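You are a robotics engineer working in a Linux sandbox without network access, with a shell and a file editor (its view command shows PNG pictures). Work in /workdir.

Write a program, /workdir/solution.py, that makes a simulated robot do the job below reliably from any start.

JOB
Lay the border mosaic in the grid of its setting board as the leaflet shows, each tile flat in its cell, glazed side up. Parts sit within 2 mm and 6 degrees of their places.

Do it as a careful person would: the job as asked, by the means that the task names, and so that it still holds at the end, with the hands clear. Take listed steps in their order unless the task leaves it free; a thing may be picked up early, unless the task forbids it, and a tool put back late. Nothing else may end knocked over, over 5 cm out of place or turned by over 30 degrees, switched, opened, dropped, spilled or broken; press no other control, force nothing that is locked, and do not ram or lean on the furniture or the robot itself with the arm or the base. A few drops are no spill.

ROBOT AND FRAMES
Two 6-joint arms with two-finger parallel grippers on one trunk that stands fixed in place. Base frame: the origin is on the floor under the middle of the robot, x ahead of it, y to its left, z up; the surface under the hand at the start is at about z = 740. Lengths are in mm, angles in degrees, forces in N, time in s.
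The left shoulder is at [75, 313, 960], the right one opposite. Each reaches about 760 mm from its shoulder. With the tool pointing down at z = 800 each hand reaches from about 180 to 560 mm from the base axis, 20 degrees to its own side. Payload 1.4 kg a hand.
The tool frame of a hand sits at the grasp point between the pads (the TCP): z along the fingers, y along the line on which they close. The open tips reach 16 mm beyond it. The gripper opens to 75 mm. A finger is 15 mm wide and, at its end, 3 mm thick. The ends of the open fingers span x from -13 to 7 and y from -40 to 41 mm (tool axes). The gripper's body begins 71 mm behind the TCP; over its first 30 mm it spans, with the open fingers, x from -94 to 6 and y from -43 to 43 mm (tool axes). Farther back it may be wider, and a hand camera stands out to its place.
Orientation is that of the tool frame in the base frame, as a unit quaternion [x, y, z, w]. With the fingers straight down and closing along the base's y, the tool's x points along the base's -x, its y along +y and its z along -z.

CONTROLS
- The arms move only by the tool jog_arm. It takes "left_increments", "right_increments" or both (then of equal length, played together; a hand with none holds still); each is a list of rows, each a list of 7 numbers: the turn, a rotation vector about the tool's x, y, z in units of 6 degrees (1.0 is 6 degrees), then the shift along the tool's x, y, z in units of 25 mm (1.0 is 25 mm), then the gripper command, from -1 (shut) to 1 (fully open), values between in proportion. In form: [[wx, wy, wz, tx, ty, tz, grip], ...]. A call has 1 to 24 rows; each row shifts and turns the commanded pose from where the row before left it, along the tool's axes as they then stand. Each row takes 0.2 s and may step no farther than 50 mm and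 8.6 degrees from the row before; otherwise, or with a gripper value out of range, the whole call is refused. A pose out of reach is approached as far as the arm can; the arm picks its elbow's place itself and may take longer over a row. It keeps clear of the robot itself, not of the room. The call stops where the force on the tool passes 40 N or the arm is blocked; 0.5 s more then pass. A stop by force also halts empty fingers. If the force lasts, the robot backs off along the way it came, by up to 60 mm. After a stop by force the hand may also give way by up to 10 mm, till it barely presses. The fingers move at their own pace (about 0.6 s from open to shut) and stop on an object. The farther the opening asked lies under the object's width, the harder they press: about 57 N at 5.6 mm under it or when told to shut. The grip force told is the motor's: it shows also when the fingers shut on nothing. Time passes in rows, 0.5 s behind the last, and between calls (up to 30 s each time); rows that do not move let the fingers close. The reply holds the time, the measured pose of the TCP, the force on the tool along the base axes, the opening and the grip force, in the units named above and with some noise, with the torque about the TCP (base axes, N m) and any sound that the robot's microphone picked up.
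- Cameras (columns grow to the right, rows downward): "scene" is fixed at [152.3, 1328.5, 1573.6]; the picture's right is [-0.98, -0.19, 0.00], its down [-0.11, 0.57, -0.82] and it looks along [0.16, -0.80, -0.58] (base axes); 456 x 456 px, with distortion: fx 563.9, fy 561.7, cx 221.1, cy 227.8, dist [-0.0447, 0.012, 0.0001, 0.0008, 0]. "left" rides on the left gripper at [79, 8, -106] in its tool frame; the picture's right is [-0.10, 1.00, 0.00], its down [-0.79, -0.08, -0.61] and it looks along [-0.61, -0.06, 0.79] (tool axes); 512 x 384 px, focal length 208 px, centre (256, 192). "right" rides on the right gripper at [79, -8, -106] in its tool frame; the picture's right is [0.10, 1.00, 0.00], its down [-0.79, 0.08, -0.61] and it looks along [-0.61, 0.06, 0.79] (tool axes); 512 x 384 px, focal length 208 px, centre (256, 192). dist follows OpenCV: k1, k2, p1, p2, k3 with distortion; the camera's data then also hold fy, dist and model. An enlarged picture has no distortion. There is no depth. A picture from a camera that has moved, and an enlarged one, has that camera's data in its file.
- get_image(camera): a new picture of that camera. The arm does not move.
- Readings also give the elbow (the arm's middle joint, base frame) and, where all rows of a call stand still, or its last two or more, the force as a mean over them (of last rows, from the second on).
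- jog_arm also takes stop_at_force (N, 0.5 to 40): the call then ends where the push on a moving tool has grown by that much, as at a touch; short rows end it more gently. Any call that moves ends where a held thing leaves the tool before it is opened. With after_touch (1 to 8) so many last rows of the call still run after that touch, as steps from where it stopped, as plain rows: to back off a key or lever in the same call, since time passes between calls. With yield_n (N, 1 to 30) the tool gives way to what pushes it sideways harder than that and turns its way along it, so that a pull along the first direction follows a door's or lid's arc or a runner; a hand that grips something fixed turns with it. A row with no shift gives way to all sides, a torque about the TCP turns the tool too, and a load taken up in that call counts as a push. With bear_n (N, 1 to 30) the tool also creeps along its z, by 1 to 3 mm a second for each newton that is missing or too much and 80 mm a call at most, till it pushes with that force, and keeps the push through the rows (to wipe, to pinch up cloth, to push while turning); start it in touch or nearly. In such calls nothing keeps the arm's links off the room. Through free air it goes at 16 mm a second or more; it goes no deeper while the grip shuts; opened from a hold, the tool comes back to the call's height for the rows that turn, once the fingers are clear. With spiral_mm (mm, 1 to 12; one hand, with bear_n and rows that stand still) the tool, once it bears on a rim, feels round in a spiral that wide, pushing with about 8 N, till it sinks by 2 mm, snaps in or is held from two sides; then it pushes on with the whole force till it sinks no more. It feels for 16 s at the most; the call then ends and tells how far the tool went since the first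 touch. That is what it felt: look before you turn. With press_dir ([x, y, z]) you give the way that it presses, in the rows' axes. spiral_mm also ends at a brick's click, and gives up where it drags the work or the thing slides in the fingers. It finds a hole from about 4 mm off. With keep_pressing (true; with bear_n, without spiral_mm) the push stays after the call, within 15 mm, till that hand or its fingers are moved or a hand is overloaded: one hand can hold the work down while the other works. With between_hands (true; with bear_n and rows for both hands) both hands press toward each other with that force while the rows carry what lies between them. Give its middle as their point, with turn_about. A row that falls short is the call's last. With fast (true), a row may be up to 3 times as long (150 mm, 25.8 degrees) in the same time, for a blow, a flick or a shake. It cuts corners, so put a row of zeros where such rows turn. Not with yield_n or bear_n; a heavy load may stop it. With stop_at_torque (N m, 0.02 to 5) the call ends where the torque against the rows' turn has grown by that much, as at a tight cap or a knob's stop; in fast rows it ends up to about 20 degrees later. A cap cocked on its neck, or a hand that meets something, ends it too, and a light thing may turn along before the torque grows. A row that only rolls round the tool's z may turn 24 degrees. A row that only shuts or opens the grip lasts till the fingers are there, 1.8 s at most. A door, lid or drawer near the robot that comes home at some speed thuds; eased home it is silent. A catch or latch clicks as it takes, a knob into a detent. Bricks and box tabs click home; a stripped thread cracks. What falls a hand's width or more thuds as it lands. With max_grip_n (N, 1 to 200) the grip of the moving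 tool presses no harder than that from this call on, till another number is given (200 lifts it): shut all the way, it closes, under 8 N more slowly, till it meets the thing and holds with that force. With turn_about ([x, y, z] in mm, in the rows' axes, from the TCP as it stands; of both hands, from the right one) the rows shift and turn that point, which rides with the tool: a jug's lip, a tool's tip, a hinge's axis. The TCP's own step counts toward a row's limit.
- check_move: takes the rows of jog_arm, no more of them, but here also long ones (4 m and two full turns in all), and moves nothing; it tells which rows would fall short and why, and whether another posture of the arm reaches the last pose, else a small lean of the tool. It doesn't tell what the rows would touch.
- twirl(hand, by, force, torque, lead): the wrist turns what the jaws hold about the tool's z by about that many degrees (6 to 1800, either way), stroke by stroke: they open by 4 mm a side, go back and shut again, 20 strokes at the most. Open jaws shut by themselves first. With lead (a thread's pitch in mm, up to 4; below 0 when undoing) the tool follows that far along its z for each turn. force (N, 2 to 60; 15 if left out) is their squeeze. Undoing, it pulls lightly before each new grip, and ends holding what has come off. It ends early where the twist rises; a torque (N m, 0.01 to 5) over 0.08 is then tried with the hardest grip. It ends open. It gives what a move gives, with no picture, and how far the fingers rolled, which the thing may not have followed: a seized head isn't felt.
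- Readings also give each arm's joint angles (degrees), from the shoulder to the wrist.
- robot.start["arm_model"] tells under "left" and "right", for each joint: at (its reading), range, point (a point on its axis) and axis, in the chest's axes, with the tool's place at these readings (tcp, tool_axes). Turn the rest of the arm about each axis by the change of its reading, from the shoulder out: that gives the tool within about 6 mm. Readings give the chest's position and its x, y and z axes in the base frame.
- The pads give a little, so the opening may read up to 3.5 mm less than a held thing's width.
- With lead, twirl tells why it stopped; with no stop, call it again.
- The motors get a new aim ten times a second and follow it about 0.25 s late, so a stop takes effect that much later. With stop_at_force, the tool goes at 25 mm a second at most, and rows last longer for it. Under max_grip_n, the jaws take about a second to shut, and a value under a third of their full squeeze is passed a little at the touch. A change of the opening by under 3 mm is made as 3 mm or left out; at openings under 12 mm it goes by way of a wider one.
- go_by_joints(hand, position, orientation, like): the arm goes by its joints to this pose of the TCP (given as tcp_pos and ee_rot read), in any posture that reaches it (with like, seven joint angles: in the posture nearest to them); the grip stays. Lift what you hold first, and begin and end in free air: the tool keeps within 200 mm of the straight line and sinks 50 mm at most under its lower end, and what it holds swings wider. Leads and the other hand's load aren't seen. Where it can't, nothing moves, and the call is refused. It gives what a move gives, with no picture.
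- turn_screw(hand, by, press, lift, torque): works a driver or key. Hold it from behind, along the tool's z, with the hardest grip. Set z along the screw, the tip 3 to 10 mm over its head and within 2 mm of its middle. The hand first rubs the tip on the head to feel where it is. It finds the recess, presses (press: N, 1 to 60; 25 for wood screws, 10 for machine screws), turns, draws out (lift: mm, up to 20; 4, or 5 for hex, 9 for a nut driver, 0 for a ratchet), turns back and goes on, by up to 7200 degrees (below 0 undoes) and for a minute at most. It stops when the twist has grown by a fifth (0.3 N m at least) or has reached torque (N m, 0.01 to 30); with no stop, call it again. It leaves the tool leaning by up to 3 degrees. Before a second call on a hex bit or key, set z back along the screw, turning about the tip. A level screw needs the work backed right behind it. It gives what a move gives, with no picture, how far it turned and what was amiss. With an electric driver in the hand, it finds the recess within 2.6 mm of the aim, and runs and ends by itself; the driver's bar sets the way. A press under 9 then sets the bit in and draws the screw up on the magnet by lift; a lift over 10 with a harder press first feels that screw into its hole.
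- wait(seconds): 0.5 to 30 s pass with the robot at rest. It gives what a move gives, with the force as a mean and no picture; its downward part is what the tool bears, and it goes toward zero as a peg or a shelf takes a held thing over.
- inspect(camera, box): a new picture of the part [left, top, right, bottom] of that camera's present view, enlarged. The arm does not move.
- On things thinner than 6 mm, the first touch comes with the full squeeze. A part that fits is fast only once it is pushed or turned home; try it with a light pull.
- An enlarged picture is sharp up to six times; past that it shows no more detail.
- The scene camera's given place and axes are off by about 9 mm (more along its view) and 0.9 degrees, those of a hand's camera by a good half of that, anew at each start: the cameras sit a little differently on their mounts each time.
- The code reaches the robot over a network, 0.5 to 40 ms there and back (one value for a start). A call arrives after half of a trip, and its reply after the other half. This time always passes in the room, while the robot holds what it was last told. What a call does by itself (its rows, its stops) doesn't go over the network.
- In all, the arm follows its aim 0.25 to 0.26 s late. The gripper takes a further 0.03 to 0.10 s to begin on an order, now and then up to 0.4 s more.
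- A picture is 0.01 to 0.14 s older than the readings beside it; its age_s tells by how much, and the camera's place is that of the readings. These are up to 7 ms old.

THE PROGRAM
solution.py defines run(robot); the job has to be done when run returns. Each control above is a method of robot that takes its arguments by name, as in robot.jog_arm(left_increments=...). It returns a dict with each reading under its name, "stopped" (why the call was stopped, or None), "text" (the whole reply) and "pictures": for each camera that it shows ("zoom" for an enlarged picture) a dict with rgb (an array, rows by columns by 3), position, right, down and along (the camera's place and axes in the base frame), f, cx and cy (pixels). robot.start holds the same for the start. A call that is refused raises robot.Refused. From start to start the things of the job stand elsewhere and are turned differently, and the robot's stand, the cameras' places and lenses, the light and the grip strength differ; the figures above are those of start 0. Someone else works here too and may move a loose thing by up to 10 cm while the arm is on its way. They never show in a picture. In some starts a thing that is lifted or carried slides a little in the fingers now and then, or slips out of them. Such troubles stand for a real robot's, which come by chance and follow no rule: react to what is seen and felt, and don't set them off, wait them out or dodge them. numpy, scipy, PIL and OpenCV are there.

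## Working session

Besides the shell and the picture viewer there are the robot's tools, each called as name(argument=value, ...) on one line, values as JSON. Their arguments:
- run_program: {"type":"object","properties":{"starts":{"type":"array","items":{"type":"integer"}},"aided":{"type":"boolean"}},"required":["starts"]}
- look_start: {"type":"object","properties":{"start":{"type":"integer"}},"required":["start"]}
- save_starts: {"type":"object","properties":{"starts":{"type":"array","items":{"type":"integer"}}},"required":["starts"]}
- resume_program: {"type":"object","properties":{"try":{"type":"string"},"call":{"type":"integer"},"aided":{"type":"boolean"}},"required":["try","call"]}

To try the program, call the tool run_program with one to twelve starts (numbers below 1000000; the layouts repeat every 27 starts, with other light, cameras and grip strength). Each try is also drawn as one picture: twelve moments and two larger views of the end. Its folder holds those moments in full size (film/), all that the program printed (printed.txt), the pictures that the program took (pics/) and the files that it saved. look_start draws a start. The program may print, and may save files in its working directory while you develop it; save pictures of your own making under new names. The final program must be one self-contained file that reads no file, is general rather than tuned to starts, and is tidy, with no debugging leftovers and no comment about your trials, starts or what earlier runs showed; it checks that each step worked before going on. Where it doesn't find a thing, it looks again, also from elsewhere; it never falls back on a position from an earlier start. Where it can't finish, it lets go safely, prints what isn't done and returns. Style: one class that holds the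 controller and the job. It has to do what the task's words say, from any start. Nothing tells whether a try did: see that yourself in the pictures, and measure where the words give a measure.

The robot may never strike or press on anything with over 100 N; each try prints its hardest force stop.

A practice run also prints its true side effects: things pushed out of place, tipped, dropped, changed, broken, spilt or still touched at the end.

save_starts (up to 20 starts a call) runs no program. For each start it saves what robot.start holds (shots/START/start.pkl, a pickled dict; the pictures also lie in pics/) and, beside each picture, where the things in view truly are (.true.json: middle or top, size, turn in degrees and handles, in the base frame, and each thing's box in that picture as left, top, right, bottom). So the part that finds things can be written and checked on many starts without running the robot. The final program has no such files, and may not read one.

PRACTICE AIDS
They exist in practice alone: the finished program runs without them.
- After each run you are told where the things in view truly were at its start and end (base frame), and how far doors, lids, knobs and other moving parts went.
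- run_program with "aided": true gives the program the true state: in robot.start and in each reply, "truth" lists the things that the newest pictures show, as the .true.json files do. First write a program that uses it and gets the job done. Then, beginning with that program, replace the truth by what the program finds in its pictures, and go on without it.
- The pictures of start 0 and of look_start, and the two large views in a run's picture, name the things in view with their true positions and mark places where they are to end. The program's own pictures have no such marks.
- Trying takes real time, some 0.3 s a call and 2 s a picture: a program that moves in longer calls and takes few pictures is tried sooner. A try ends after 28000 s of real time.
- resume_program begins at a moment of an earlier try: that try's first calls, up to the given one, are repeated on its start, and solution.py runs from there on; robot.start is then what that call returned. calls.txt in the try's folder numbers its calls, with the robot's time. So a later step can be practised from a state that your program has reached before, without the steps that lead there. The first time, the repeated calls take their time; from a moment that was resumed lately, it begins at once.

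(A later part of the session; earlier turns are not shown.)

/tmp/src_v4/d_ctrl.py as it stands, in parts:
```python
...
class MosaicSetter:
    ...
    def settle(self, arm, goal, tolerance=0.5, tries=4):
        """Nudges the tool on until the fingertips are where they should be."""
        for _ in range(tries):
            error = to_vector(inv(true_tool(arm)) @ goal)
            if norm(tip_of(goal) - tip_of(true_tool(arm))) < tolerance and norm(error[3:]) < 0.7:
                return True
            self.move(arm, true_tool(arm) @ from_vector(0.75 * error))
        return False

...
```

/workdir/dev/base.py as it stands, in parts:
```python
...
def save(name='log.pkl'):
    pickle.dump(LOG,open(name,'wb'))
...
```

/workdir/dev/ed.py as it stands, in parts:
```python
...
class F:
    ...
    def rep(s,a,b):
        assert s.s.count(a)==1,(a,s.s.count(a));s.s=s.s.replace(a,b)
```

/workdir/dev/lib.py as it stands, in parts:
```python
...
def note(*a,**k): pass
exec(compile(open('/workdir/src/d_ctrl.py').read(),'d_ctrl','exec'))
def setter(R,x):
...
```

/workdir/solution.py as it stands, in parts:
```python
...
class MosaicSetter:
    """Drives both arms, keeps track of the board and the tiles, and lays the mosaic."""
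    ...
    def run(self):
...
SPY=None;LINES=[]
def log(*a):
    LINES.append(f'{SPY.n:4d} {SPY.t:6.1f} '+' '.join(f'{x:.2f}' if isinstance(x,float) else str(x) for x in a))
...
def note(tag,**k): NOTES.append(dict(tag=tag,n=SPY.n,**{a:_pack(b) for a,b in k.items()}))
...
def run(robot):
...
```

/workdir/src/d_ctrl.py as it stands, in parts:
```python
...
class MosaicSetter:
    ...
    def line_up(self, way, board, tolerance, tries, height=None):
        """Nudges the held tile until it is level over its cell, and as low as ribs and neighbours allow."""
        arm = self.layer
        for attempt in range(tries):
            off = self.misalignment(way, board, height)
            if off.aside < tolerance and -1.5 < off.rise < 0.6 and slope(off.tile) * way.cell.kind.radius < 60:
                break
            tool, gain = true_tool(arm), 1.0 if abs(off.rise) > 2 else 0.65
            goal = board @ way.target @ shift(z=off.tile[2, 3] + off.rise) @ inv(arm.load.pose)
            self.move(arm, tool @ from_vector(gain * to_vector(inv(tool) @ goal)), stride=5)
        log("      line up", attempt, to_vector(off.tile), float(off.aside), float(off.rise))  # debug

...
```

```bash
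cd /workdir && cat src/c_arm.py
```

```text
# ------------------------------------------------------------------------------------ the arm

DOWN = pose(np.diag([-1.0, 1.0, -1.0]))
FINGER_REACH, FULL_OPENING = 16.0, 75.0

# The plate under the shoulders, which overhangs the table.
TRUNK_FROM, TRUNK_TO = np.array([0, -430, 805]), np.array([165, 430, 862])
TRUNK_POINTS = np.array(list(product(*(np.linspace(*span) for span in zip(TRUNK_FROM, TRUNK_TO, (9, 44, 2))))))

# How far an arm's readings are off, as a rule and beyond that: its joints, its camera's mount, the trunk's tilt.
USUAL_ERRORS = np.array([0, 0.8, 0, 0, 0, 0] + [0, 0, 0, 0, 0, 0] + [0, -1.0])
ERROR_SIZES = np.array([1, 1, 1, 3, 3, 3] + [4, 4, 4, 0.4, 0.4, 0.4] + [0.4, 0.5])


def in_trunk(points):
    return ((points > TRUNK_FROM) & (points < TRUNK_TO)).all(-1)


def read_pose(reply, side):
    return pose(Rotation.from_quat(reply[side + "_ee_rot"]).as_matrix(), reply[side + "_tcp_pos"])


def camera_pose(picture):
    axes = np.array([picture["right"], picture["down"], picture["along"]]).T
    return pose(Rotation.from_matrix(axes).as_matrix(), picture["position"])


def make_arm(start, side):
    """An arm with its links, as complex numbers (radius, height) at pitch zero, and its state.

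    Its joints here are: bearing, shoulder, elbow, wrist pitch, wrist yaw and roll.
    """
    model, used = start["arm_model"][side], [0, 1, 3, 4, 5, 6]
    at, limits = np.array(model["at"])[used], np.array(model["range"])[used]
    points = np.array(model["point"])[used] + start["chest position"]
    axes = np.array(model["axis"])[used]
    tool = pose(Rotation.from_matrix(np.transpose(model["tool_axes"])).as_matrix(),
                np.add(model["tcp"], start["chest position"]))
    wrist = points[4] + axes[4] * ((points[5] - points[4]) @ axes[4])
    chain = apply(turn("z", -at[0] * axes[0, 2]), np.array([*points[1:4], wrist]) - points[0]) @ [1, 0, 1j]
    limits[0], limits[4] = np.sort(limits[0] * axes[0, 2]), limits[4] - 90
    read = read_pose(start, side)
    return Record(side=side, base=points[0], shoulder=chain[0], limits=limits, wrist=apply(inv(tool), wrist),
                  links=np.diff(chain) * np.exp(1j * np.radians(np.cumsum(at[1:4]))),
                  mount=inv(read) @ camera_pose(start["pictures"][side]), errors=USUAL_ERRORS,
                  read=read, opening=FULL_OPENING, width=start[side + "_width"], load=None, swaying=False,
                  push=0, finger_marks=[])


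def forward(arm, joints):
    pitch = np.cumsum(joints[1:4])
    wrist = arm.shoulder + (arm.links * np.exp(-1j * np.radians(pitch))).sum()
    return (shift(*arm.base) @ turn("z", joints[0]) @ shift(wrist.real, 0, wrist.imag) @ turn("y", pitch[2] - 180)
            @ turn("x", joints[4]) @ turn("z", joints[5]) @ DOWN @ shift(*-arm.wrist))


def inverse(arm, tool):
    """The joints for a pose of the tool; the elbow is straight where the pose is too far."""
    offset = apply(tool, arm.wrist) - arm.base
    bearing = heading(offset)
    r = turn("z", -bearing) @ tool @ DOWN
    pitch = 180 + np.degrees(np.arctan2(r[0, 2], r[2, 2]))
    yaw, roll = np.degrees([np.arcsin(np.clip(-r[1, 2], -1, 1)), np.arctan2(r[1, 0], r[1, 1])])
    upper, fore, hand = arm.links
    span = norm(offset[:2]) + 1j * offset[2] - arm.shoulder - hand * np.exp(-1j * np.radians(pitch))
    bend = np.arccos(np.clip((abs(span) ** 2 - abs(upper) ** 2 - abs(fore) ** 2) / (2 * abs(upper * fore)), -1, 1))
    elbow = bend + np.angle(fore / upper)
    shoulder, elbow = np.degrees([np.angle((upper + fore * np.exp(-1j * elbow)) / span), elbow])
    return np.array([bearing, shoulder, elbow, pitch - shoulder - elbow, yaw, roll])


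def trunk_tilt(arm):
    return shift(*arm.base) @ from_vector([0, 0, 0, *arm.errors[12:], 0]) @ shift(*-arm.base)


def true_tool(arm, read=None):
    """Where the tool truly is when the motors read this pose."""
    return trunk_tilt(arm) @ forward(arm, inverse(arm, arm.read if read is None else read) + arm.errors[:6])


def true_mount(arm):
    return arm.mount @ from_vector(arm.errors[6:12])


def motor_joints(arm, tool):
    return inverse(arm, inv(trunk_tilt(arm)) @ tool) - arm.errors[:6]


def joint_room(arm, tool):
    """How far the joint nearest to its limit is from it; the arm is never quite stretched."""
    joints = motor_joints(arm, tool)
    return min((joints - arm.limits[:, 0]).min(), (arm.limits[:, 1] - joints).min(), joints[2] - 30)


def within_limits(arm, read):
    """The pose at the same place, turned as far as it takes to keep the wrist's joints off their limits."""
    for _ in range(4):
        joints = inverse(arm, read)
        wrist = np.clip(joints, arm.limits[:, 0] + 1.5, arm.limits[:, 1] - 1.5)[3:]
        if (wrist == joints[3:]).all():
            break
        read = pose(forward(arm, np.r_[joints[:3], wrist])[:3, :3], read[:3, 3])
    return read


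def steps_through(arm, goals, stride, swing):
    """Steps in the tool's frame that take it through these poses, on arcs round the arm's foot."""
    def polar(tool):
        offset = tool[:3, 3] - arm.base
        return np.array([norm(offset[:2]), heading(offset), offset[2]])

    steps, start = [], arm.read
    for goal in goals:
        goal = within_limits(arm, forward(arm, motor_joints(arm, goal)))
        joints, places = [inverse(arm, start), inverse(arm, goal)], [polar(start), polar(goal)]
        count, excess = 0, 2
        while excess > 1 and count < 200:
            count = max(count + 1, int(count * excess))
            path = [pose(forward(arm, q)[:3, :3], arm.base + apply(turn("z", bearing), [r, 0, z]))
                    for q, (r, bearing, z) in zip(np.linspace(*joints, count + 1), np.linspace(*places, count + 1))]
            path[1:-1] = [within_limits(arm, read) for read in path[1:-1]]
            leg = [inv(a) @ b for a, b in zip(path, path[1:])]
            excess = max(max(norm(v[:3]) / stride, norm(v[3:]) / swing) for v in map(to_vector, leg))
        steps += leg
        start = goal
    return steps


def rows_for(arm, steps):
    """Steps of the tool as the robot's controls take them."""
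    grip = float(np.clip(2 * arm.opening / FULL_OPENING - 1, -1, 1))
    return {arm.side + "_increments": [[*(v[3:] / 6).tolist(), *(v[:3] / 25).tolist(), grip]
                                       for v in map(to_vector, steps)]}


def hand_pose(tip, yaw, lean=0):
    """The tool with the middle of its fingertips at tip, leaning the way its camera looks."""
    return shift(*tip) @ turn("z", yaw) @ turn("y", -lean) @ DOWN @ shift(z=-FINGER_REACH)


def tip_of(tool):
    return apply(tool, [0, 0, FINGER_REACH])


# A finger in slices: z, x from and to, and its thickness, in the tool's frame.
FINGER = np.array([[16, -6, 5, 3], [13, -9.5, 6, 3.5], [-4, -26, 6.5, 7.5], [-30, -50, 7, 19], [-55, -75, 7, 35]])
# Points on the gripper's body, the wrist and the camera.
HAND = np.array([*product((-94, -44, 6), (-45, 0, 45), (-71, -101)), *product((-125, 0), (-45, 45), (-150, -260)),
                 *product((65, 105), (-25, 25), (-95, -135))])


def finger_corners(opening, side):
    return np.array([[(x, side * (opening / 2 + y), z) for x, y in ((a, 0), (b, 0), (b, thick), (a, thick))]
                     for z, a, b, thick in FINGER])


def gripper_mask(view, margin):
    """The pixels that the hand's own gripper covers."""
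    body = np.array(list(product((-94, 12), (-60, 60), (-53, -85))))
    fingers = [finger_corners(view.width, side) for side in (-1, 1)]
    mask = np.zeros(view.rgb.shape[:2], np.uint8)
    for part in [body] + [finger[i:i + 2].reshape(-1, 3) for finger in fingers for i in range(len(FINGER) - 1)]:
        grown = (part[:, None] + margin * np.r_[np.eye(3), -np.eye(3)]).reshape(-1, 3)
        cv2.fillConvexPoly(mask, cv2.convexHull(np.int32(project(view, apply(inv(true_mount(view.arm)), grown)))), 1)
    return mask


def gripper_points(opening):
    """Points all over the fingers, the rest of the hand and the camera's line of sight."""
    heights = np.array([16, 13, 10, 7, 4, 0, -6, -14, -30, -55])
    slices = np.array([np.interp(-heights, -FINGER[:, 0], column) for column in FINGER.T]).T
    fingers = [(x, side * (opening / 2 + y), z) for z, a, b, thick in slices
               for x, side, y in product(np.linspace(a, b, 5), (-1, 1), (0, thick))]
    return np.array([*fingers, *HAND, *np.linspace((66, 0, -86), (26, 0, -25), 4)])


def make_grasps(kind):
    """The ways to hold a tile between two parallel sides, the best ones first."""
    grasps = []
    for i, normal in enumerate(outward(kind.outline)):
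        near, far = (np.roll(kind.outline, -k, 0)[:2] for k in (i, i + 2))
        depths, along = kind.rings[..., :2] @ normal, normal[::-1] * [1, -1]
        width = np.ptp(depths)
        if min((abs(depths - end) < 0.1).sum() for end in (depths.min(), depths.max())) < 4 or width > 65:
            continue
        middle = np.median(np.r_[near, far] @ along) * along + (depths.max() - width / 2) * normal
        slides = (0, 20, -20, 40, -40) if kind.upright is PENCIL else (0,)
        if abs(middle @ along) > 1:
            slides = np.sign(middle @ along) * np.array([0, 3, 6])
        opening = min(width + 16, FULL_OPENING)
        hand = dict(width=width, opening=opening, opened=np.r_[gripper_points(opening), gripper_points(width + 4)],
                    loosened=np.r_[gripper_points(width + 6), gripper_points(width - 1)])
        heights = (3.5, 6.5 if kind is kind.upright else kind.height - 5.5)
        for height, lean, slide in product(heights, (0, 10, -10, 20, -20, 30, -30, 40, -40), slides):
            if slide and height > 4 and kind.upright is not PENCIL:
                continue
            tool = hand_pose([*middle + slide * along, 0], heading(along), lean) @ shift(1.5 - lean / 10)
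            tool = shift(z=height - apply(tool, finger_corners(width, 1)[0])[:, 2].min()) @ tool
            cost = height + abs(lean) / 5 + abs(slide) / 10
            grasps.append(Record(pose=tool, lean=lean, height=height, cost=cost, **hand))
    return sorted(grasps, key=lambda grasp: grasp.cost)


OPEN_HAND = gripper_points(FULL_OPENING)
GRASPS = {shape.name: make_grasps(shape) for kind in KINDS for shape in kind.shapes}


def tipping_grasps(kind):
    """The grasps with which a tile that isn't upright can be set down tipped, each with that pose."""
    grasps = sorted(GRASPS[kind.name], key=lambda grasp: grasp.cost - 3 * grasp.height)
    poses = [kind.tipped @ turn("z", angle) for angle in kind.turns]
    return [(grasp, tipped) for grasp, tipped in product(grasps, poses)
            if apply(tipped @ grasp.pose, grasp.loosened)[:, 2].min() > -3]


def outside(outline, frame, points):
    """How far points lie outside an outline that is given in a frame, seen from above."""
    sides = outward(outline)
    return (apply(inv(level(frame, 0)), points)[..., :2] @ sides.T - (sides * outline).sum(1)).max(-1)


def overhang(kind, tile):
    """How far a tile, whose pose is given in its cell's frame, is beyond its place at the worst side."""
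    moved = apply(tile, kind.rings[0])[:, :2] - kind.outline
    sides = outward(kind.outline)
    return max((moved * sides).sum(1).max(), (np.roll(moved, -1, 0) * sides).sum(1).max())
```

```bash
cd /workdir && cat > final.sh <<'EOF'
#!/bin/bash
cd /workdir
( cat src/[a-y]_*.py | grep -v '# debug$'; printf '\n\ndef run(robot):\n    MosaicSetter(robot).run()\n' ) > solution.py
python3 -m pyflakes solution.py 2>&1 | head; python3 -c "import solution"
awk 'length>120{print FILENAME": "FNR}' solution.py; grep -n "debug\|log(\|note(\|SPY\|open(" solution.py | grep -v "np.log\|log(G"; wc solution.py
EOF
chmod +x final.sh; ./final.sh; ls runs/028_start30 | head; head -5 runs/028_start30/calls.txt | cut -c1-400; ls runs/028_start30/pics | head -5; df -h /workdir | tail -1; du -sh runs; nproc
```

```text
python3.13: No module named pyflakes
  2019  12809 106217 solution.py
calls.txt
film
film.png
log.txt
notes.pkl
pics
printed.txt
solution.py
1 2.8 s jog_arm
2 4.9 s jog_arm
3 5.9 s wait
4 5.9 s get_image
5 7.0 s jog_arm
000_left.json
000_left.png
000_right.json
000_right.png
000_scene.json
/dev/vda        252G  4.5G   77G   6% /
3.0G	runs
2
```

```bash
cd /workdir && python3 - <<'EOF'
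import ast,re
src=open('solution.py').read();t=ast.parse(src)
names=[]
for n in ast.walk(t):
    if isinstance(n,(ast.FunctionDef,ast.ClassDef)): names.append(n.name)
    if isinstance(n,ast.Import): names+= [a.asname or a.name for a in n.names]
    if isinstance(n,ast.ImportFrom): names+= [a.asname or a.name for a in n.names]
for n in t.body:
    if isinstance(n,ast.Assign):
        for x in ast.walk(n.targets[0]):
            if isinstance(x,ast.Name): names.append(x.id)
for n in set(names):
    if len(re.findall(r'\b'+n+r'\b',src))<2: print('unused',n)
# unused locals / args
for f in ast.walk(t):
    if isinstance(f,ast.FunctionDef):
        st={x.id for x in ast.walk(f) if isinstance(x,ast.Name) and isinstance(x.ctx,ast.Store)}|{a.arg for a in f.args.args}
        ld={x.id for x in ast.walk(f) if isinstance(x,ast.Name) and isinstance(x.ctx,ast.Load)}
        u=st-ld-{'_','self'}
        if u: print(f.name,u)
# attributes only stored
st={x.attr for x in ast.walk(t) if isinstance(x,ast.Attribute) and isinstance(x.ctx,ast.Store)}|{k.arg for x in ast.walk(t) if isinstance(x,ast.Call) and getattr(x.func,'id','') in('Record','dict') for k in x.keywords}
ld={x.attr for x in ast.walk(t) if isinstance(x,ast.Attribute) and isinstance(x.ctx,ast.Load)}
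print(st-ld)
import builtins,symtable
g={s.get_name() for s in symtable.symtable(src,'s','exec').get_symbols() if s.is_assigned() or s.is_imported() or s.is_namespace()}
def rec(tb):
    for s in tb.get_symbols():
        if s.is_global() and s.get_name() not in g and not hasattr(builtins,s.get_name()): print('undefined',s.get_name(),tb.get_name())
    for c in tb.get_children(): rec(c)
rec(symtable.symtable(src,'s','exec'))
EOF
grep -n "^\s*#" solution.py | grep -v -- "-----"
```

```text
unused __init__
line_up {'attempt'}
{None}
172:# The leaflet's steps in their order: the kind of tile, and x, y and turn of each of its cells.
520:# For each surface, against the table round it: log(G/R), log(G/B), and the range of log(G).
524:# The usual log(G) of the upper faces by which the light on the board is gauged.
685:# The plate under the shoulders, which overhangs the table.
689:# How far an arm's readings are off, as a rule and beyond that: its joints, its camera's mount, the trunk's tilt.
824:# A finger in slices: z, x from and to, and its thickness, in the tool's frame.
826:# Points on the gripper's body, the wrist and the camera.
915:# How far a tile at a cell may be from a guess at its pose.
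```

```bash
cd /workdir && python3 - <<'EOF'
exec(open('dev/ed.py').read())
with F('src/d_ctrl.py') as f:
    f.rep("        for attempt in range(tries):\n","        for _ in range(tries):\n")
    f.rep('log("      line up", attempt,','log("      line up", _,')
EOF
./final.sh; cp -r src /tmp/src_v9; cp solution.py /tmp/final_v9.py
```

```text
python3.13: No module named pyflakes
  2019  12809 106211 solution.py
```

run_program(starts=[14,15])

```text
start 14: the program ran to its end; ended at 1463 s after 1416 calls; force stops 0; side effects: none; picture: runs/030_start14/film.png
truly, at the start (base frame, mm): wide bar tile middle [425.0, -228.0, 745.0], turned 95.0 degrees; lozenge tile middle [527.0, -209.0, 745.0], turned -13.0 degrees; narrow bar tile middle [235.0, 438.0, 745.0], turned -4.0 degrees; narrow bar tile middle [233.0, -180.0, 745.0], turned 54.0 degrees; corner tile middle [449.0, -81.0, 745.0], turned 48.0 degrees; corner tile middle [515.0, -131.0, 745.0], turned -172.0 degrees; corner tile middle [307.0, 429.0, 745.0], turned -87.0 degrees; corner tile middle [521.0, 518.0, 745.0], turned -68.0 degrees; pencil tile middle [393.0, -10.0, 747.0], turned 14.0 degrees; pencil tile middle [525.0, 64.0, 747.0], turned -5.0 degrees; wide bar tile middle [217.0, 540.0, 745.0], turned -27.0 degrees; lozenge tile middle [256.0, 688.0, 745.0], turned -23.0 degrees; narrow bar tile middle [527.0, 316.0, 745.0], turned 61.0 degrees; narrow bar tile middle [333.0, -195.0, 745.0], turned -117.0 degrees; corner tile middle [361.0, 439.0, 745.0], turned -76.0 degrees; corner tile middle [200.0, 315.0, 745.0], turned 145.0 degrees
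truly, at the end (base frame, mm): wide bar tile middle [358.0, 187.0, 767.0], turned -90.0 degrees; lozenge tile middle [359.0, 135.0, 767.0], turned -90.0 degrees; narrow bar tile middle [358.0, 68.0, 767.0], turned -90.0 degrees; narrow bar tile middle [358.0, 209.0, 767.0], turned -90.0 degrees; corner tile middle [375.0, 155.0, 767.0], turned -91.0 degrees; corner tile middle [341.0, 116.0, 767.0], turned 90.0 degrees; corner tile middle [374.0, 257.0, 767.0], turned -90.0 degrees; corner tile middle [341.0, 295.0, 767.0], turned 90.0 degrees; pencil tile middle [399.0, 270.0, 769.0], turned -90.0 degrees; pencil tile middle [399.0, 130.0, 769.0], turned -90.0 degrees; wide bar tile middle [358.0, 327.0, 767.0], turned 90.0 degrees; lozenge tile middle [357.0, 276.0, 767.0], turned -90.0 degrees; narrow bar tile middle [358.0, 229.0, 767.0], turned -90.0 degrees; narrow bar tile middle [358.0, 87.0, 767.0], turned -90.0 degrees; corner tile middle [342.0, 256.0, 767.0], turned 89.0 degrees; corner tile middle [375.0, 295.0, 767.0], turned -90.0 degrees
The mosaic is laid: every tile was seen to be down in its cell.

start 15: the program ran to its end; ended at 1136 s after 965 calls; force stops 0; side effects: none; picture: runs/030_start15/film.png
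truly, at the start (base frame, mm): wide bar tile middle [333.0, 167.0, 745.0], turned -12.0 degrees; lozenge tile middle [527.0, -183.0, 745.0], turned 117.0 degrees; narrow bar tile middle [489.0, 509.0, 745.0], turned 58.0 degrees; narrow bar tile middle [420.0, -26.0, 745.0], turned 108.0 degrees; corner tile middle [326.0, 33.0, 745.0], turned -171.0 degrees; corner tile middle [634.0, -71.0, 745.0], turned 38.0 degrees; corner tile middle [342.0, 442.0, 745.0], turned -96.0 degrees; corner tile middle [484.0, 420.0, 745.0], turned -19.0 degrees; pencil tile middle [682.0, 122.0, 747.0], turned 88.0 degrees; pencil tile middle [557.0, 80.0, 747.0], turned 84.0 degrees; wide bar tile middle [331.0, 272.0, 745.0], turned 143.0 degrees; lozenge tile middle [558.0, 605.0, 745.0], turned 22.0 degrees; narrow bar tile middle [511.0, -81.0, 745.0], turned -78.0 degrees; narrow bar tile middle [431.0, -140.0, 745.0], turned 18.0 degrees; corner tile middle [439.0, 578.0, 745.0], turned -56.0 degrees; corner tile middle [404.0, 686.0, 745.0], turned -66.0 degrees
truly, at the end (base frame, mm): wide bar tile middle [333.0, 167.0, 745.0], turned -12.0 degrees; lozenge tile middle [458.0, 135.0, 767.0], turned -90.0 degrees; narrow bar tile middle [489.0, 509.0, 745.0], turned 58.0 degrees; narrow bar tile middle [420.0, -26.0, 745.0], turned 108.0 degrees; corner tile middle [441.0, 256.0, 767.0], turned 90.0 degrees; corner tile middle [475.0, 155.0, 767.0], turned -89.0 degrees; corner tile middle [475.0, 257.0, 767.0], turned -90.0 degrees; corner tile middle [475.0, 116.0, 767.0], turned -90.0 degrees; pencil tile middle [557.0, 80.0, 747.0], turned 84.0 degrees; wide bar tile middle [331.0, 272.0, 745.0], turned 143.0 degrees; lozenge tile middle [458.0, 276.0, 767.0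], turned -90.0 degrees; narrow bar tile middle [499.0, -85.0, 745.0], turned -85.0 degrees; narrow bar tile middle [423.0, -142.0, 745.0], turned 29.0 degrees; corner tile middle [442.0, 115.0, 767.0], turned 90.0 degrees; corner tile middle [621.0, -189.0, 745.0], turned 153.0 degrees; corner tile middle [441.0, 296.0, 767.0], turned 90.0 degrees
 out of reach.
Trying again, as a yellow corner is out of reach.
Trying again, as a yellow corner is out of reach.
Trying again, as a yellow corner is out of reach.
Trying again, as a yellow corner is out of reach.
Trying again, as a yellow corner is out of reach.
Trying again, as a yellow corner is out of reach.
Trying again, as a yellow corner is out of reach.
Trying again, as a yellow corner is out of reach.
Trying again, as a yellow corner is out of reach.
Trying again, as a yellow corner is out of reach.
Trying again, as a yellow corner is out of reach.
Trying again, as a yellow corner is out of reach.
Trying again, as a yellow corner is out of reach.
Trying again, as a yellow corner is out of reach.
Trying again, as a yellow corner is out of reach.
Trying again, as a yellow corner is out of reach.
Trying again, as a yellow corner is out of reach.
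Trying again, as a yellow corner is out of reach.
Trying again, as a yellow corner is out of reach.
Trying again, as a yellow corner is out of reach.
Trying again, as a yellow corner is out of reach.
Trying again, as a yellow corner is out of reach.
Trying again, as a yellow corner is out of reach.
Trying again, as a yellow corner is out of reach.
Trying again, as a yellow corner is out of reach.
Trying again, as a yellow corner is out of reach.
Trying again, as a yellow corner is out of reach.
Trying again, as a yellow corner is out of reach.
Trying again, as a yellow corner is out of reach.
Trying again, as a yellow corner is out of reach.
Trying again, as a yellow corner is out of reach.
Trying again, as a yellow corner is out of reach.
Trying again, as a yellow corner is out of reach.
Trying again, as a yellow corner is out of reach.
Trying again, as a yellow corner is out of reach.
Trying again, as a yellow corner is out of reach.
Trying again, as a yellow corner is out of reach.
Trying again, as a yellow corner is out of reach.
Trying again, as a yellow corner is out of reach.
Trying again, as a yellow corner is out of reach.
Trying again, as a yellow corner is out of reach.
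Trying again, as a yellow corner is out of reach.
Trying again, as a yellow corner is out of reach.
Trying again, as a yellow corner is out of reach.
Trying again, as a yellow corner is out of reach.
Trying again, as a yellow corner is out of reach.
Not done, as not every yellow corner could be laid. Still to be laid: yellow corner, wide bar, wide bar, narrow bar, narrow bar, narrow bar, narrow bar, pencil, pencil, pencil, pencil.
```

```bash
cd /workdir; uniq -c runs/030_start15/printed.txt | cut -c1-200; echo; cat runs/030_start14/printed.txt; tail -30 runs/030_start15/calls.txt; ls runs/030_start15/pics | tail -12
```

```text
     74 Trying again, as a yellow corner is out of reach.
      1 Not done, as not every yellow corner could be laid. Still to be laid: yellow corner, wide bar, wide bar, narrow bar, narrow bar, narrow bar, narrow bar, pencil, pencil, pencil, pencil.

The mosaic is laid: every tile was seen to be down in its cell.
936 1092.7 s jog_arm
937 1093.8 s wait
938 1093.8 s get_image
939 1096.9 s jog_arm
940 1097.9 s wait
941 1098.0 s get_image
942 1101.3 s jog_arm
943 1102.3 s wait
944 1102.4 s get_image
945 1105.5 s jog_arm
946 1106.5 s wait
947 1107.5 s wait
948 1107.5 s get_image
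949 1110.6 s jog_arm
950 1111.6 s wait
951 1111.6 s get_image
952 1114.7 s jog_arm
953 1115.7 s wait
954 1115.8 s get_image
955 1118.8 s jog_arm
956 1119.8 s wait
957 1119.8 s get_image
958 1123.0 s jog_arm
959 1124.0 s wait
960 1124.0 s get_image
961 1131.5 s jog_arm
962 1133.2 s jog_arm
963 1134.1 s jog_arm
964 1135.0 s jog_arm
965 1136.0 s jog_arm
982_left.json
982_left.png
985_left.json
985_left.png
988_left.json
988_left.png
991_left.json
991_left.png
994_left.json
994_left.png
997_left.json
997_left.png
```

View /workdir/runs/030_start15/film.png

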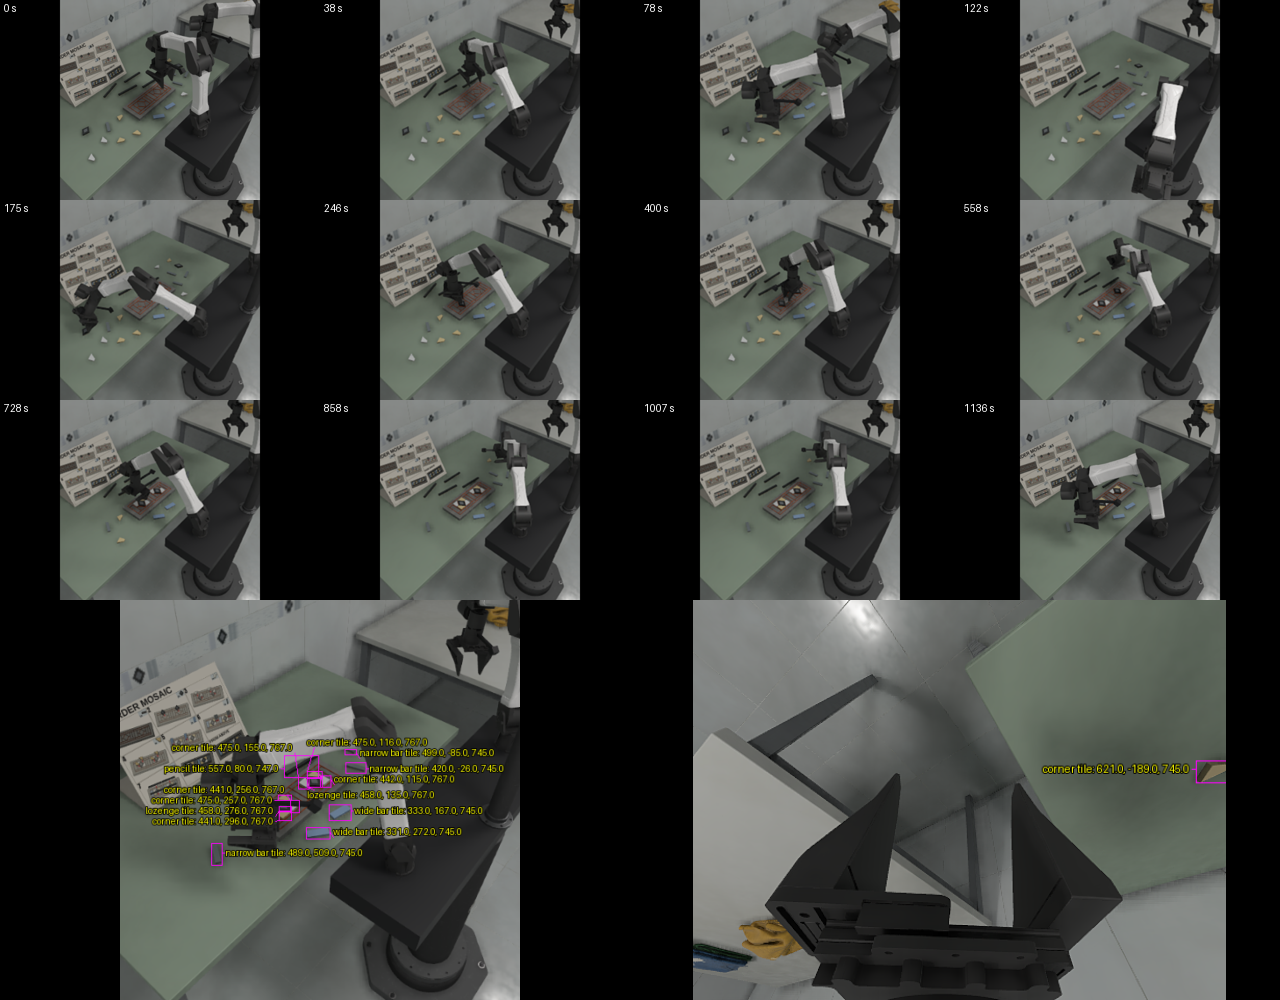

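```bash
cd /workdir && head -90 runs/030_start15/calls.txt | tr '\n' ';'; echo; ls runs/030_start15/pics/*.png | sed 's/.*\///' | sort -n | head -60 | tr '\n' ' '; cat dev/lib.py | head -60; cat dev/t36.py
```

```text
1 3.4 s jog_arm;2 4.5 s jog_arm;3 5.5 s wait;4 5.6 s get_image;5 6.7 s jog_arm;6 7.7 s wait;7 7.8 s get_image;8 10.0 s jog_arm;9 11.1 s wait;10 11.1 s inspect;11 11.1 s get_image;12 14.2 s jog_arm;13 15.2 s wait;14 15.2 s inspect;15 15.2 s get_image;16 18.3 s jog_arm;17 19.3 s wait;18 19.3 s get_image;19 21.6 s jog_arm;20 22.6 s wait;21 22.6 s get_image;22 25.9 s jog_arm;23 26.9 s wait;24 26.9 s get_image;25 29.9 s jog_arm;26 30.9 s wait;27 30.9 s get_image;28 33.7 s jog_arm;29 34.7 s wait;30 34.8 s get_image;31 38.5 s jog_arm;32 39.5 s wait;33 39.5 s get_image;34 43.6 s jog_arm;35 48.0 s jog_arm;36 49.0 s wait;37 49.0 s inspect;38 49.1 s get_image;39 51.1 s jog_arm;40 52.2 s wait;41 52.2 s inspect;42 52.3 s get_image;43 54.4 s jog_arm;44 55.4 s wait;45 55.4 s inspect;46 55.5 s get_image;47 57.8 s jog_arm;48 58.8 s wait;49 58.8 s inspect;50 58.9 s get_image;51 62.5 s jog_arm;52 63.5 s wait;53 63.5 s get_image;54 66.4 s jog_arm;55 67.4 s wait;56 67.5 s get_image;57 70.2 s jog_arm;58 71.2 s wait;59 71.2 s get_image;60 74.1 s jog_arm;61 75.1 s wait;62 75.1 s get_image;63 77.8 s jog_arm;64 78.8 s wait;65 78.9 s get_image;66 81.0 s jog_arm;67 82.0 s wait;68 82.0 s get_image;69 87.0 s jog_arm;70 90.4 s jog_arm;71 91.4 s wait;72 91.4 s get_image;73 94.6 s jog_arm;74 95.6 s wait;75 95.7 s get_image;76 98.9 s jog_arm;77 99.9 s wait;78 99.9 s get_image;79 103.0 s jog_arm;80 104.0 s wait;81 104.1 s get_image;82 107.4 s jog_arm;83 108.4 s wait;84 108.4 s get_image;85 111.4 s jog_arm;86 112.4 s wait;87 112.4 s get_image;88 115.2 s jog_arm;89 116.3 s wait;90 116.3 s get_image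;
000_left.png 000_right.png 000_scene.png 005_left.png 008_left.png 012_zoom.png 013_left.png 016_zoom.png 017_left.png 021_left.png 024_left.png 028_left.png 032_left.png 035_left.png 039_left.png 045_zoom.png 046_right.png 049_zoom.png 050_right.png 054_zoom.png 055_right.png 058_zoom.png 059_right.png 063_right.png 066_right.png 070_right.png 073_right.png 077_right.png 080_right.png 085_left.png 089_left.png 093_left.png 096_left.png 100_left.png 103_left.png 107_left.png 110_left.png 114_left.png 120_left.png 124_left.png 128_left.png 131_left.png 135_left.png 138_left.png 142_left.png 146_left.png 149_left.png 153_left.png 157_zoom.png 158_zoom.png 177_left.png 180_zoom.png 181_zoom.png 190_zoom.png 191_zoom.png 202_zoom.png 209_zoom.png 217_zoom.png 218_zoom.png 221_zoom.png import glob,pickle,json,time,sys
for f in sorted(glob.glob('/workdir/src/[a-c]_*.py')): exec(compile(open(f).read(),f,'exec'))
np.set_printoptions(precision=2,suppress=True,linewidth=200)
def mkview(c): return Record(rgb=c['rgb'].astype(np.float32),f=c['f'],centre=np.array([c['cx'],c['cy']]),read=camera_pose(c))
from PIL import Image
class Run:
    def __init__(s,name):
        s.dir=glob.glob(f'/workdir/runs/{name}')[0];d=pickle.load(open(s.dir+'/notes.pkl','rb'));s.start=d['start'];s.notes=d['notes']
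        fs=sorted([f for f in glob.glob(s.dir+'/pics/*.png') if not f.split('/')[-1].startswith('000')],key=lambda f:int(f.split('/')[-1].split('_')[0]))
        s.file=dict(zip([x['n'] for x in s.notes if x['tag']=='call' and x['name'] in('get_image','inspect')],fs))
        s.arms={k:make_arm(s.start,k) for k in('left','right')}
    def get(s,*tags): return [x for x in s.notes if x['tag'] in tags]
    def view(s,x):
        d=x['view'] if 'view' in x else x
        v=Record(**d,rgb=np.array(Image.open(s.file[d['n']]).convert('RGB')).astype(np.float32),arm=s.arms[d['side']]);v.arm.errors=v.errors;v.blocked=gripper_mask(v,.5 if v.f>210 else 2);return v
def bright(rgb,k=1):
    im=(255*(np.clip(rgb,0,255)/255)**.7).astype(np.uint8)
    return im if k==1 else cv2.resize(im,None,fx=k,fy=k,interpolation=cv2.INTER_CUBIC if k>1 else cv2.INTER_AREA)
def grid(ims,cols,out='/workdir/pics/z.png'):
    h=max(i.shape[0] for i in ims);w=max(i.shape[1] for i in ims);W=np.zeros((h*((len(ims)+cols-1)//cols),w*cols,3),np.uint8)
    for k,i in enumerate(ims): W[k//cols*h:k//cols*h+i.shape[0],k%cols*w:k%cols*w+i.shape[1]]=i
    Image.fromarray(W).save(out)
def label(im,t,y=14): cv2.putText(im,str(t),(3,y),0,.5,(255,255,0),1,cv2.LINE_AA);return im
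def draw_tile(im,v,kind,seen,k=1,col=(255,0,0)):
    P,D,H=tile_edges(kind,v,seen)
    for p,d,h in zip(P,D,H):
        a,b=(project(v,apply(seen,[p-d*h*.5,p+d*h*.5]))*k-.5)*16
        cv2.line(im,tuple(int(x) for x in a),tuple(int(x) for x in b),col,1,cv2.LINE_AA,4)
    return im
PAL=dict(table=(0,110,0),board=(120,100,100),rib=(255,100,0),white=(255,255,255),yellow=(255,255,0),blue=(0,80,255),grey=(0,255,255),black=(0,0,0))
def paint(m):
    im=np.full(m['table'].shape+(3,),(255,0,255),np.uint8)
    for k in m: im[m[k]]=PAL.get(k,(150,75,0))
    return im
K={s.name:s for k in KINDS for s in k.shapes}
_view=Run.view
def _v(s,x):
    d=x['view'] if 'view' in x else x
    if len(d['errors'])==12: d['errors']=np.r_[d['errors'],0,0]
    v=_view(s,x);v.blocked=v.blocked|silhouette(v,TRUNK_POINTS);return v
Run.view=_v
def log(*a): pass
def note(*a,**k): pass
exec(compile(open('/workdir/src/d_ctrl.py').read(),'d_ctrl','exec'))
def setter(R,x):
    m=MosaicSetter(Record(start=R.start));m.arms=[R.arms['left'],R.arms['right']];m.hands=m.arms[:];m.layer=m.arms[0]
    m.board,m.map,m.relief=x['board'],x['map'],x['relief'].astype(float)
    for c,t in zip(m.cells,x["cells"]): c.tile=t;c.seated=t is not None and t[2,3]<0
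    m.tiles=[Record(kind=K[k],pose=p,range=300) for k,p in x['tiles']]
    for a,c in zip(m.arms,x['colours']): a.table_colour=c
    return m
import io,zlib
class _U(pickle.Unpickler):
    def find_class(s,mod,name): return super().find_class(mod,name)
    def persistent_load(s,p): return K[p[1]] if p[0]=='shape' else GRASPS[p[1]][p[2]]
def state(R,n):
    d=pickle.load(open(R.dir+'/notes.pkl','rb'));m=MosaicSetter(Record(start=R.start));m.__dict__.update(_U(io.BytesIO(zlib.decompress(d['states'][n]))).load());return m
exec(open('/workdir/dev/lib.py').read())
R=Run(sys.argv[1]);a,b=int(sys.argv[2]),int(sys.argv[3]);ns=[n for n in R.file if a<=n<=b];print(ns)
ns=[ns[int(i)] for i in np.unique(np.linspace(0,len(ns)-1,int(sys.argv[4]) if len(sys.argv)>4 else 6).round())]
grid([label(bright(np.array(Image.open(R.file[n]).convert('RGB'))),n) for n in ns],2 if len(ns)<5 else 3)
```

```bash
cd /workdir && cat > dev/pv.py <<'EOF'
import sys,glob,numpy as np,cv2
from PIL import Image
run=sys.argv[1];a,b=int(sys.argv[2]),int(sys.argv[3]);cnt=int(sys.argv[4]) if len(sys.argv)>4 else 12
num=lambda f:int(f.split('/')[-1].split('_')[0])
fs=sorted([f for f in glob.glob(f'/workdir/runs/{run}/pics/*.png') if a<=num(f)<=b and (len(sys.argv)<6 or sys.argv[5] in f.split('/')[-1])],key=num)
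fs=[fs[int(i)] for i in np.unique(np.linspace(0,len(fs)-1,cnt).round())]
ims=[]
for f in fs:
    im=np.array(Image.open(f).convert('RGB'));im=(255*(im/255)**.7).astype(np.uint8);im=cv2.resize(im,(512,384))
    cv2.putText(im,f.split('/')[-1],(3,14),0,.5,(255,255,0),1,cv2.LINE_AA);ims.append(im)
cols=2 if len(ims)<5 else 3
W=np.zeros((384*((len(ims)+cols-1)//cols),512*cols,3),np.uint8)
for k,i in enumerate(ims): W[k//cols*384:k//cols*384+384,k%cols*512:k%cols*512+512]=i
Image.fromarray(W).save('/workdir/pics/z.png')
EOF
python3 dev/pv.py 030_start15 45 80 12 right
```

```text
(no output)
```

View /workdir/pics/z.png

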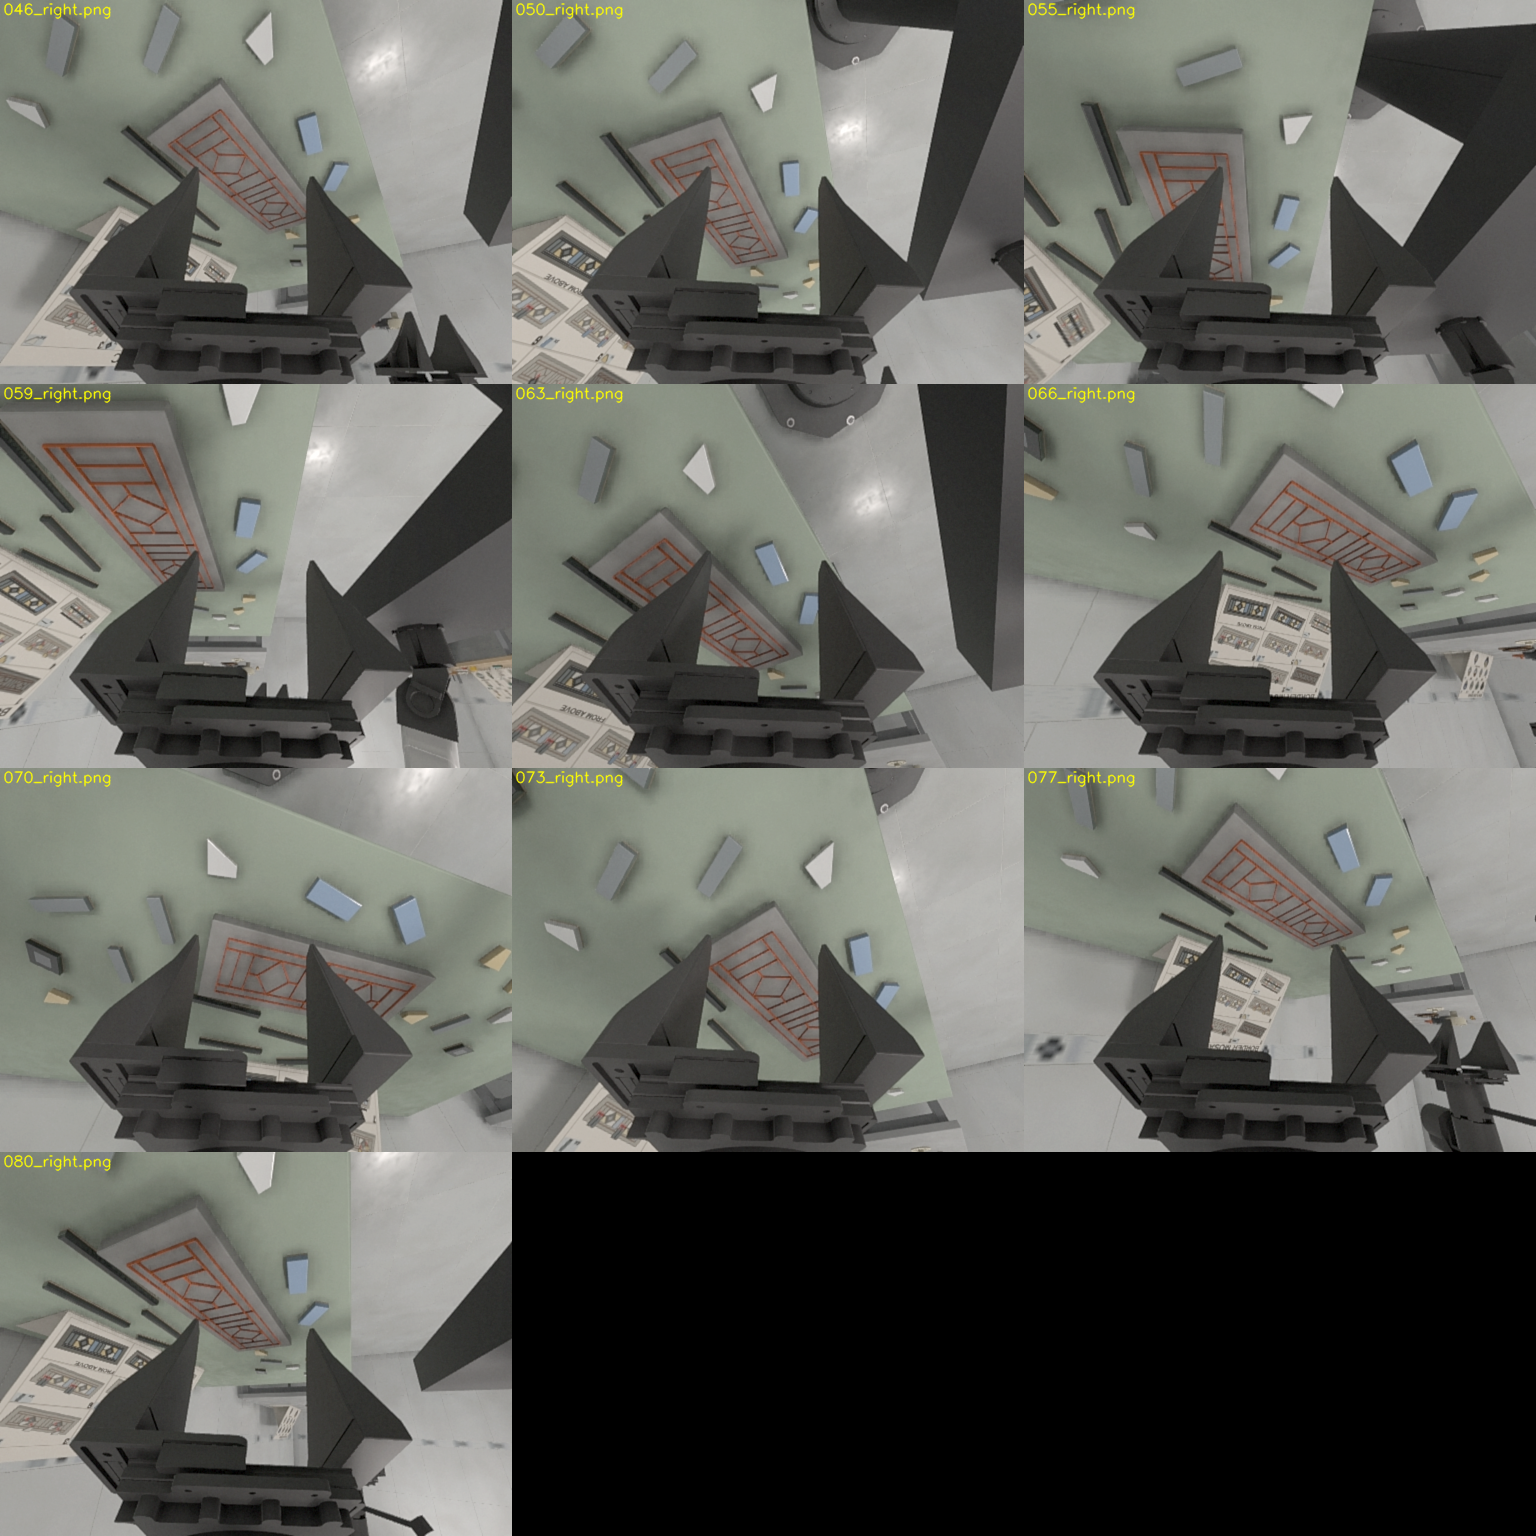

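save_starts(starts=[14,15])

```text
shots/14: start.pkl, pics/000_scene.true.json, pics/000_right.true.json, pics/000_left.true.json
shots/15: start.pkl, pics/000_scene.true.json, pics/000_right.true.json, pics/000_left.true.json
```

```bash
cd /workdir && cat runs/030_start15/pics/046_right.json; echo; cat runs/030_start15/pics/045_zoom.json; ls shots; grep -h calibrated runs/02*/log.txt | cut -c1-330
```

```text
{"position": [297.1, -21.5, 1006.3], "right": [-0.8365, 0.5478, -0.0104], "down": [0.3227, 0.5079, 0.7987], "along": [0.4428, 0.6648, -0.6017], "f": 207.8, "cx": 256.0, "cy": 192.0, "age_s": 0.045}
{"position": [297.1, -21.5, 1006.3], "right": [-0.8365, 0.5478, -0.0104], "down": [0.3227, 0.5079, 0.7987], "along": [0.4428, 0.6648, -0.6017], "f": 690.8, "cx": 262.6, "cy": 230.2, "age_s": 0.019}0
1
10
11
12
13
14
15
2
3
4
5
6
7
8
9
  78   78.2 calibrated [-0.    0.32  1.12 -0.84 -3.58 -2.79 -1.87  0.06 -4.18  0.1   0.07 -0.66] [0. 0. 0. 0. 0. 0. 0. 0. 0. 0. 0. 0.] [149.18 498.99 760.87   0.     0.   -46.21]
 109  113.7 calibrated [-0.03  1.2   0.63 -0.31 -2.19 -2.47 -1.54 -0.32 -4.12 -0.05 -0.05 -0.65  0.14 -1.54] [ 0.    0.8  -0.    0.   -0.   -0.   -0.    0.   -0.   -0.   -0.   -0.    0.09 -1.4 ] [147.1  500.21 762.51   0.     0.   -45.93]
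  54   64.2 calibrated [ 0.04  0.69  0.23 -3.33  1.1  -1.   -3.11  1.07 -6.9  -0.39  0.07  0.29 -0.21 -0.85] [-0.17  0.57  0.24 -3.5   1.05 -0.88  0.58 -9.34 -1.46 -0.08  0.12  0.17 -0.1  -0.9 ] [472.08 153.58 760.78   0.     0.   -89.7 ]
  51   58.9 calibrated [ -0.93   1.     0.18   0.19  -0.94  -5.08  -0.17  -1.94 -10.08  -0.45   0.06   0.39  -0.11  -1.17] [ 0.67  1.1  -0.63  2.31 -3.66  2.25 -1.82  2.05  1.63 -0.07  0.12 -0.07 -0.13 -1.11] [352.6   94.8  763.81  -0.    -0.   -90.82]
  53   63.3 calibrated [ 0.04  0.73  0.14 -3.27  1.02 -0.93 -3.15  1.1  -6.9  -0.37  0.1   0.26 -0.14 -0.91] [-0.19  0.55  0.35 -3.56  1.05 -0.78  0.53 -9.23 -1.45 -0.04  0.15  0.17 -0.06 -0.95] [472.18 153.34 761.1    0.     0.   -89.61]
  60   68.3 calibrated [ -0.92   1.1    0.13   0.12  -0.94  -4.99  -0.19  -1.98 -10.03  -0.45   0.07   0.38  -0.07  -1.13] [ 0.73  1.02 -0.14  1.9  -3.85  2.38 -1.88  1.93  1.54 -0.14  0.14 -0.01 -0.04 -1.12] [352.94  94.6  762.99  -0.    -0.   -90.69]
  49   58.9 calibrated [ 2.15  0.7   0.31  1.97 -1.17  2.79 -1.39  4.91 -2.24 -0.27 -0.11 -0.04 -0.24 -0.83] [ 1.    0.16  0.51 -1.14 -0.29 -2.46  2.61 -1.57 -9.19 -0.2   0.05 -0.5  -0.06 -0.86] [404.07 157.39 764.02   0.     0.   -88.18]
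  57   66.3 calibrated [ 0.08  0.72  0.06 -3.19  1.03 -0.96 -3.04  1.04 -6.9  -0.39  0.06  0.29 -0.14 -0.87] [-0.17  0.57  0.21 -3.47  1.02 -0.87  0.46 -9.24 -1.45 -0.05  0.17  0.15 -0.06 -0.92] [472.31 153.6  761.26   0.     0.   -89.65]
  67   78.7 calibrated [ 0.15  0.78  0.19 -3.32  0.94 -0.99 -4.13  0.99  1.01 -0.26  0.33  0.36 -0.12 -0.99] [-0.1   0.76 -0.   -3.34  0.79 -1.07  0.45  2.11 -9.77  0.36 -0.04 -0.16 -0.05 -1.02] [472.48 153.65 761.24   0.     0.   -89.51]
  57   63.0 calibrated [ 1.89  0.69  0.8   4.6  -0.7  -1.48 -2.21  2.22 -1.36 -0.33  0.39 -0.62 -0.51 -1.02] [ 1.26  0.06  0.86  1.54  0.39 -1.84 -5.92  2.4  -5.72  0.21  0.22 -0.35 -0.24 -1.16] [337.16 257.54 764.92   0.     0.   -88.44]
  54   56.2 calibrated [ 1.34  0.78  0.71 -1.94 -1.9  -1.63  0.67 -0.98 -0.25 -0.05  0.62  0.14 -0.06 -1.18] [-0.27  0.75  0.39 -2.5   1.58  0.94 -5.2  -4.16 -3.67 -0.1  -0.17  0.32 -0.01 -1.15] [414.74 152.86 762.16   0.     0.   -89.28]
  65   59.7 calibrated [ 2.01  0.9   0.86  3.04  1.16  4.17 -1.5  -0.32 -6.21  0.49 -0.26 -0.63 -0.08 -1.09] [ 0.69  0.6   0.68 -0.22  2.6   0.32 -2.18 -0.44  6.75 -0.19 -0.16  0.62  0.02 -1.16] [345.38 210.63 763.62   0.     0.   -87.9 ]
  61   63.5 calibrated [ 0.14  1.02  0.3   1.4  -0.91  0.34  1.13  6.16 -3.34 -0.29  0.31 -0.02 -0.12 -1.2 ] [ 0.84  0.9   0.1   1.87 -3.41 -0.48 -1.27 -2.67  6.62  0.06  0.19 -0.05 -0.12 -1.21] [401.25 147.46 764.53  -0.    -0.   -90.05]
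  61   64.1 calibrated [-0.07  0.88  0.   -0.63 -0.17  1.   -2.63  2.14  0.12  0.47  0.2  -0.12 -0.15 -1.15] [-1.81  0.41  1.    1.08  2.09 -3.08 -3.97  4.04  6.38 -0.15  0.24  0.65 -0.02 -1.21] [360.69 248.68 763.63  -0.    -0.   -90.73]
  64   68.0 calibrated [-0.67  1.08 -0.14 -2.47  1.93 -2.6   1.19 -0.49  5.39 -0.05 -0.09  0.04 -0.16 -1.1 ] [ 0.19  0.92  0.36 -3.09 -0.75 -2.24  3.04  1.39 -2.69  0.2  -0.01  0.25 -0.15 -1.23] [368.36 252.97 761.34   0.     0.   -89.92]
  51   58.8 calibrated [ 0.18  1.09  0.11  1.55 -1.14  0.22 -0.89 -0.75 -3.98  0.58 -0.35 -0.29 -0.04 -1.2 ] [ 0.77  0.91  0.22  1.73 -3.43 -0.58 -6.24  2.96 -0.21 -0.34 -0.54  0.46 -0.05 -1.18] [401.08 147.47 764.42   0.     0.   -89.95]
```

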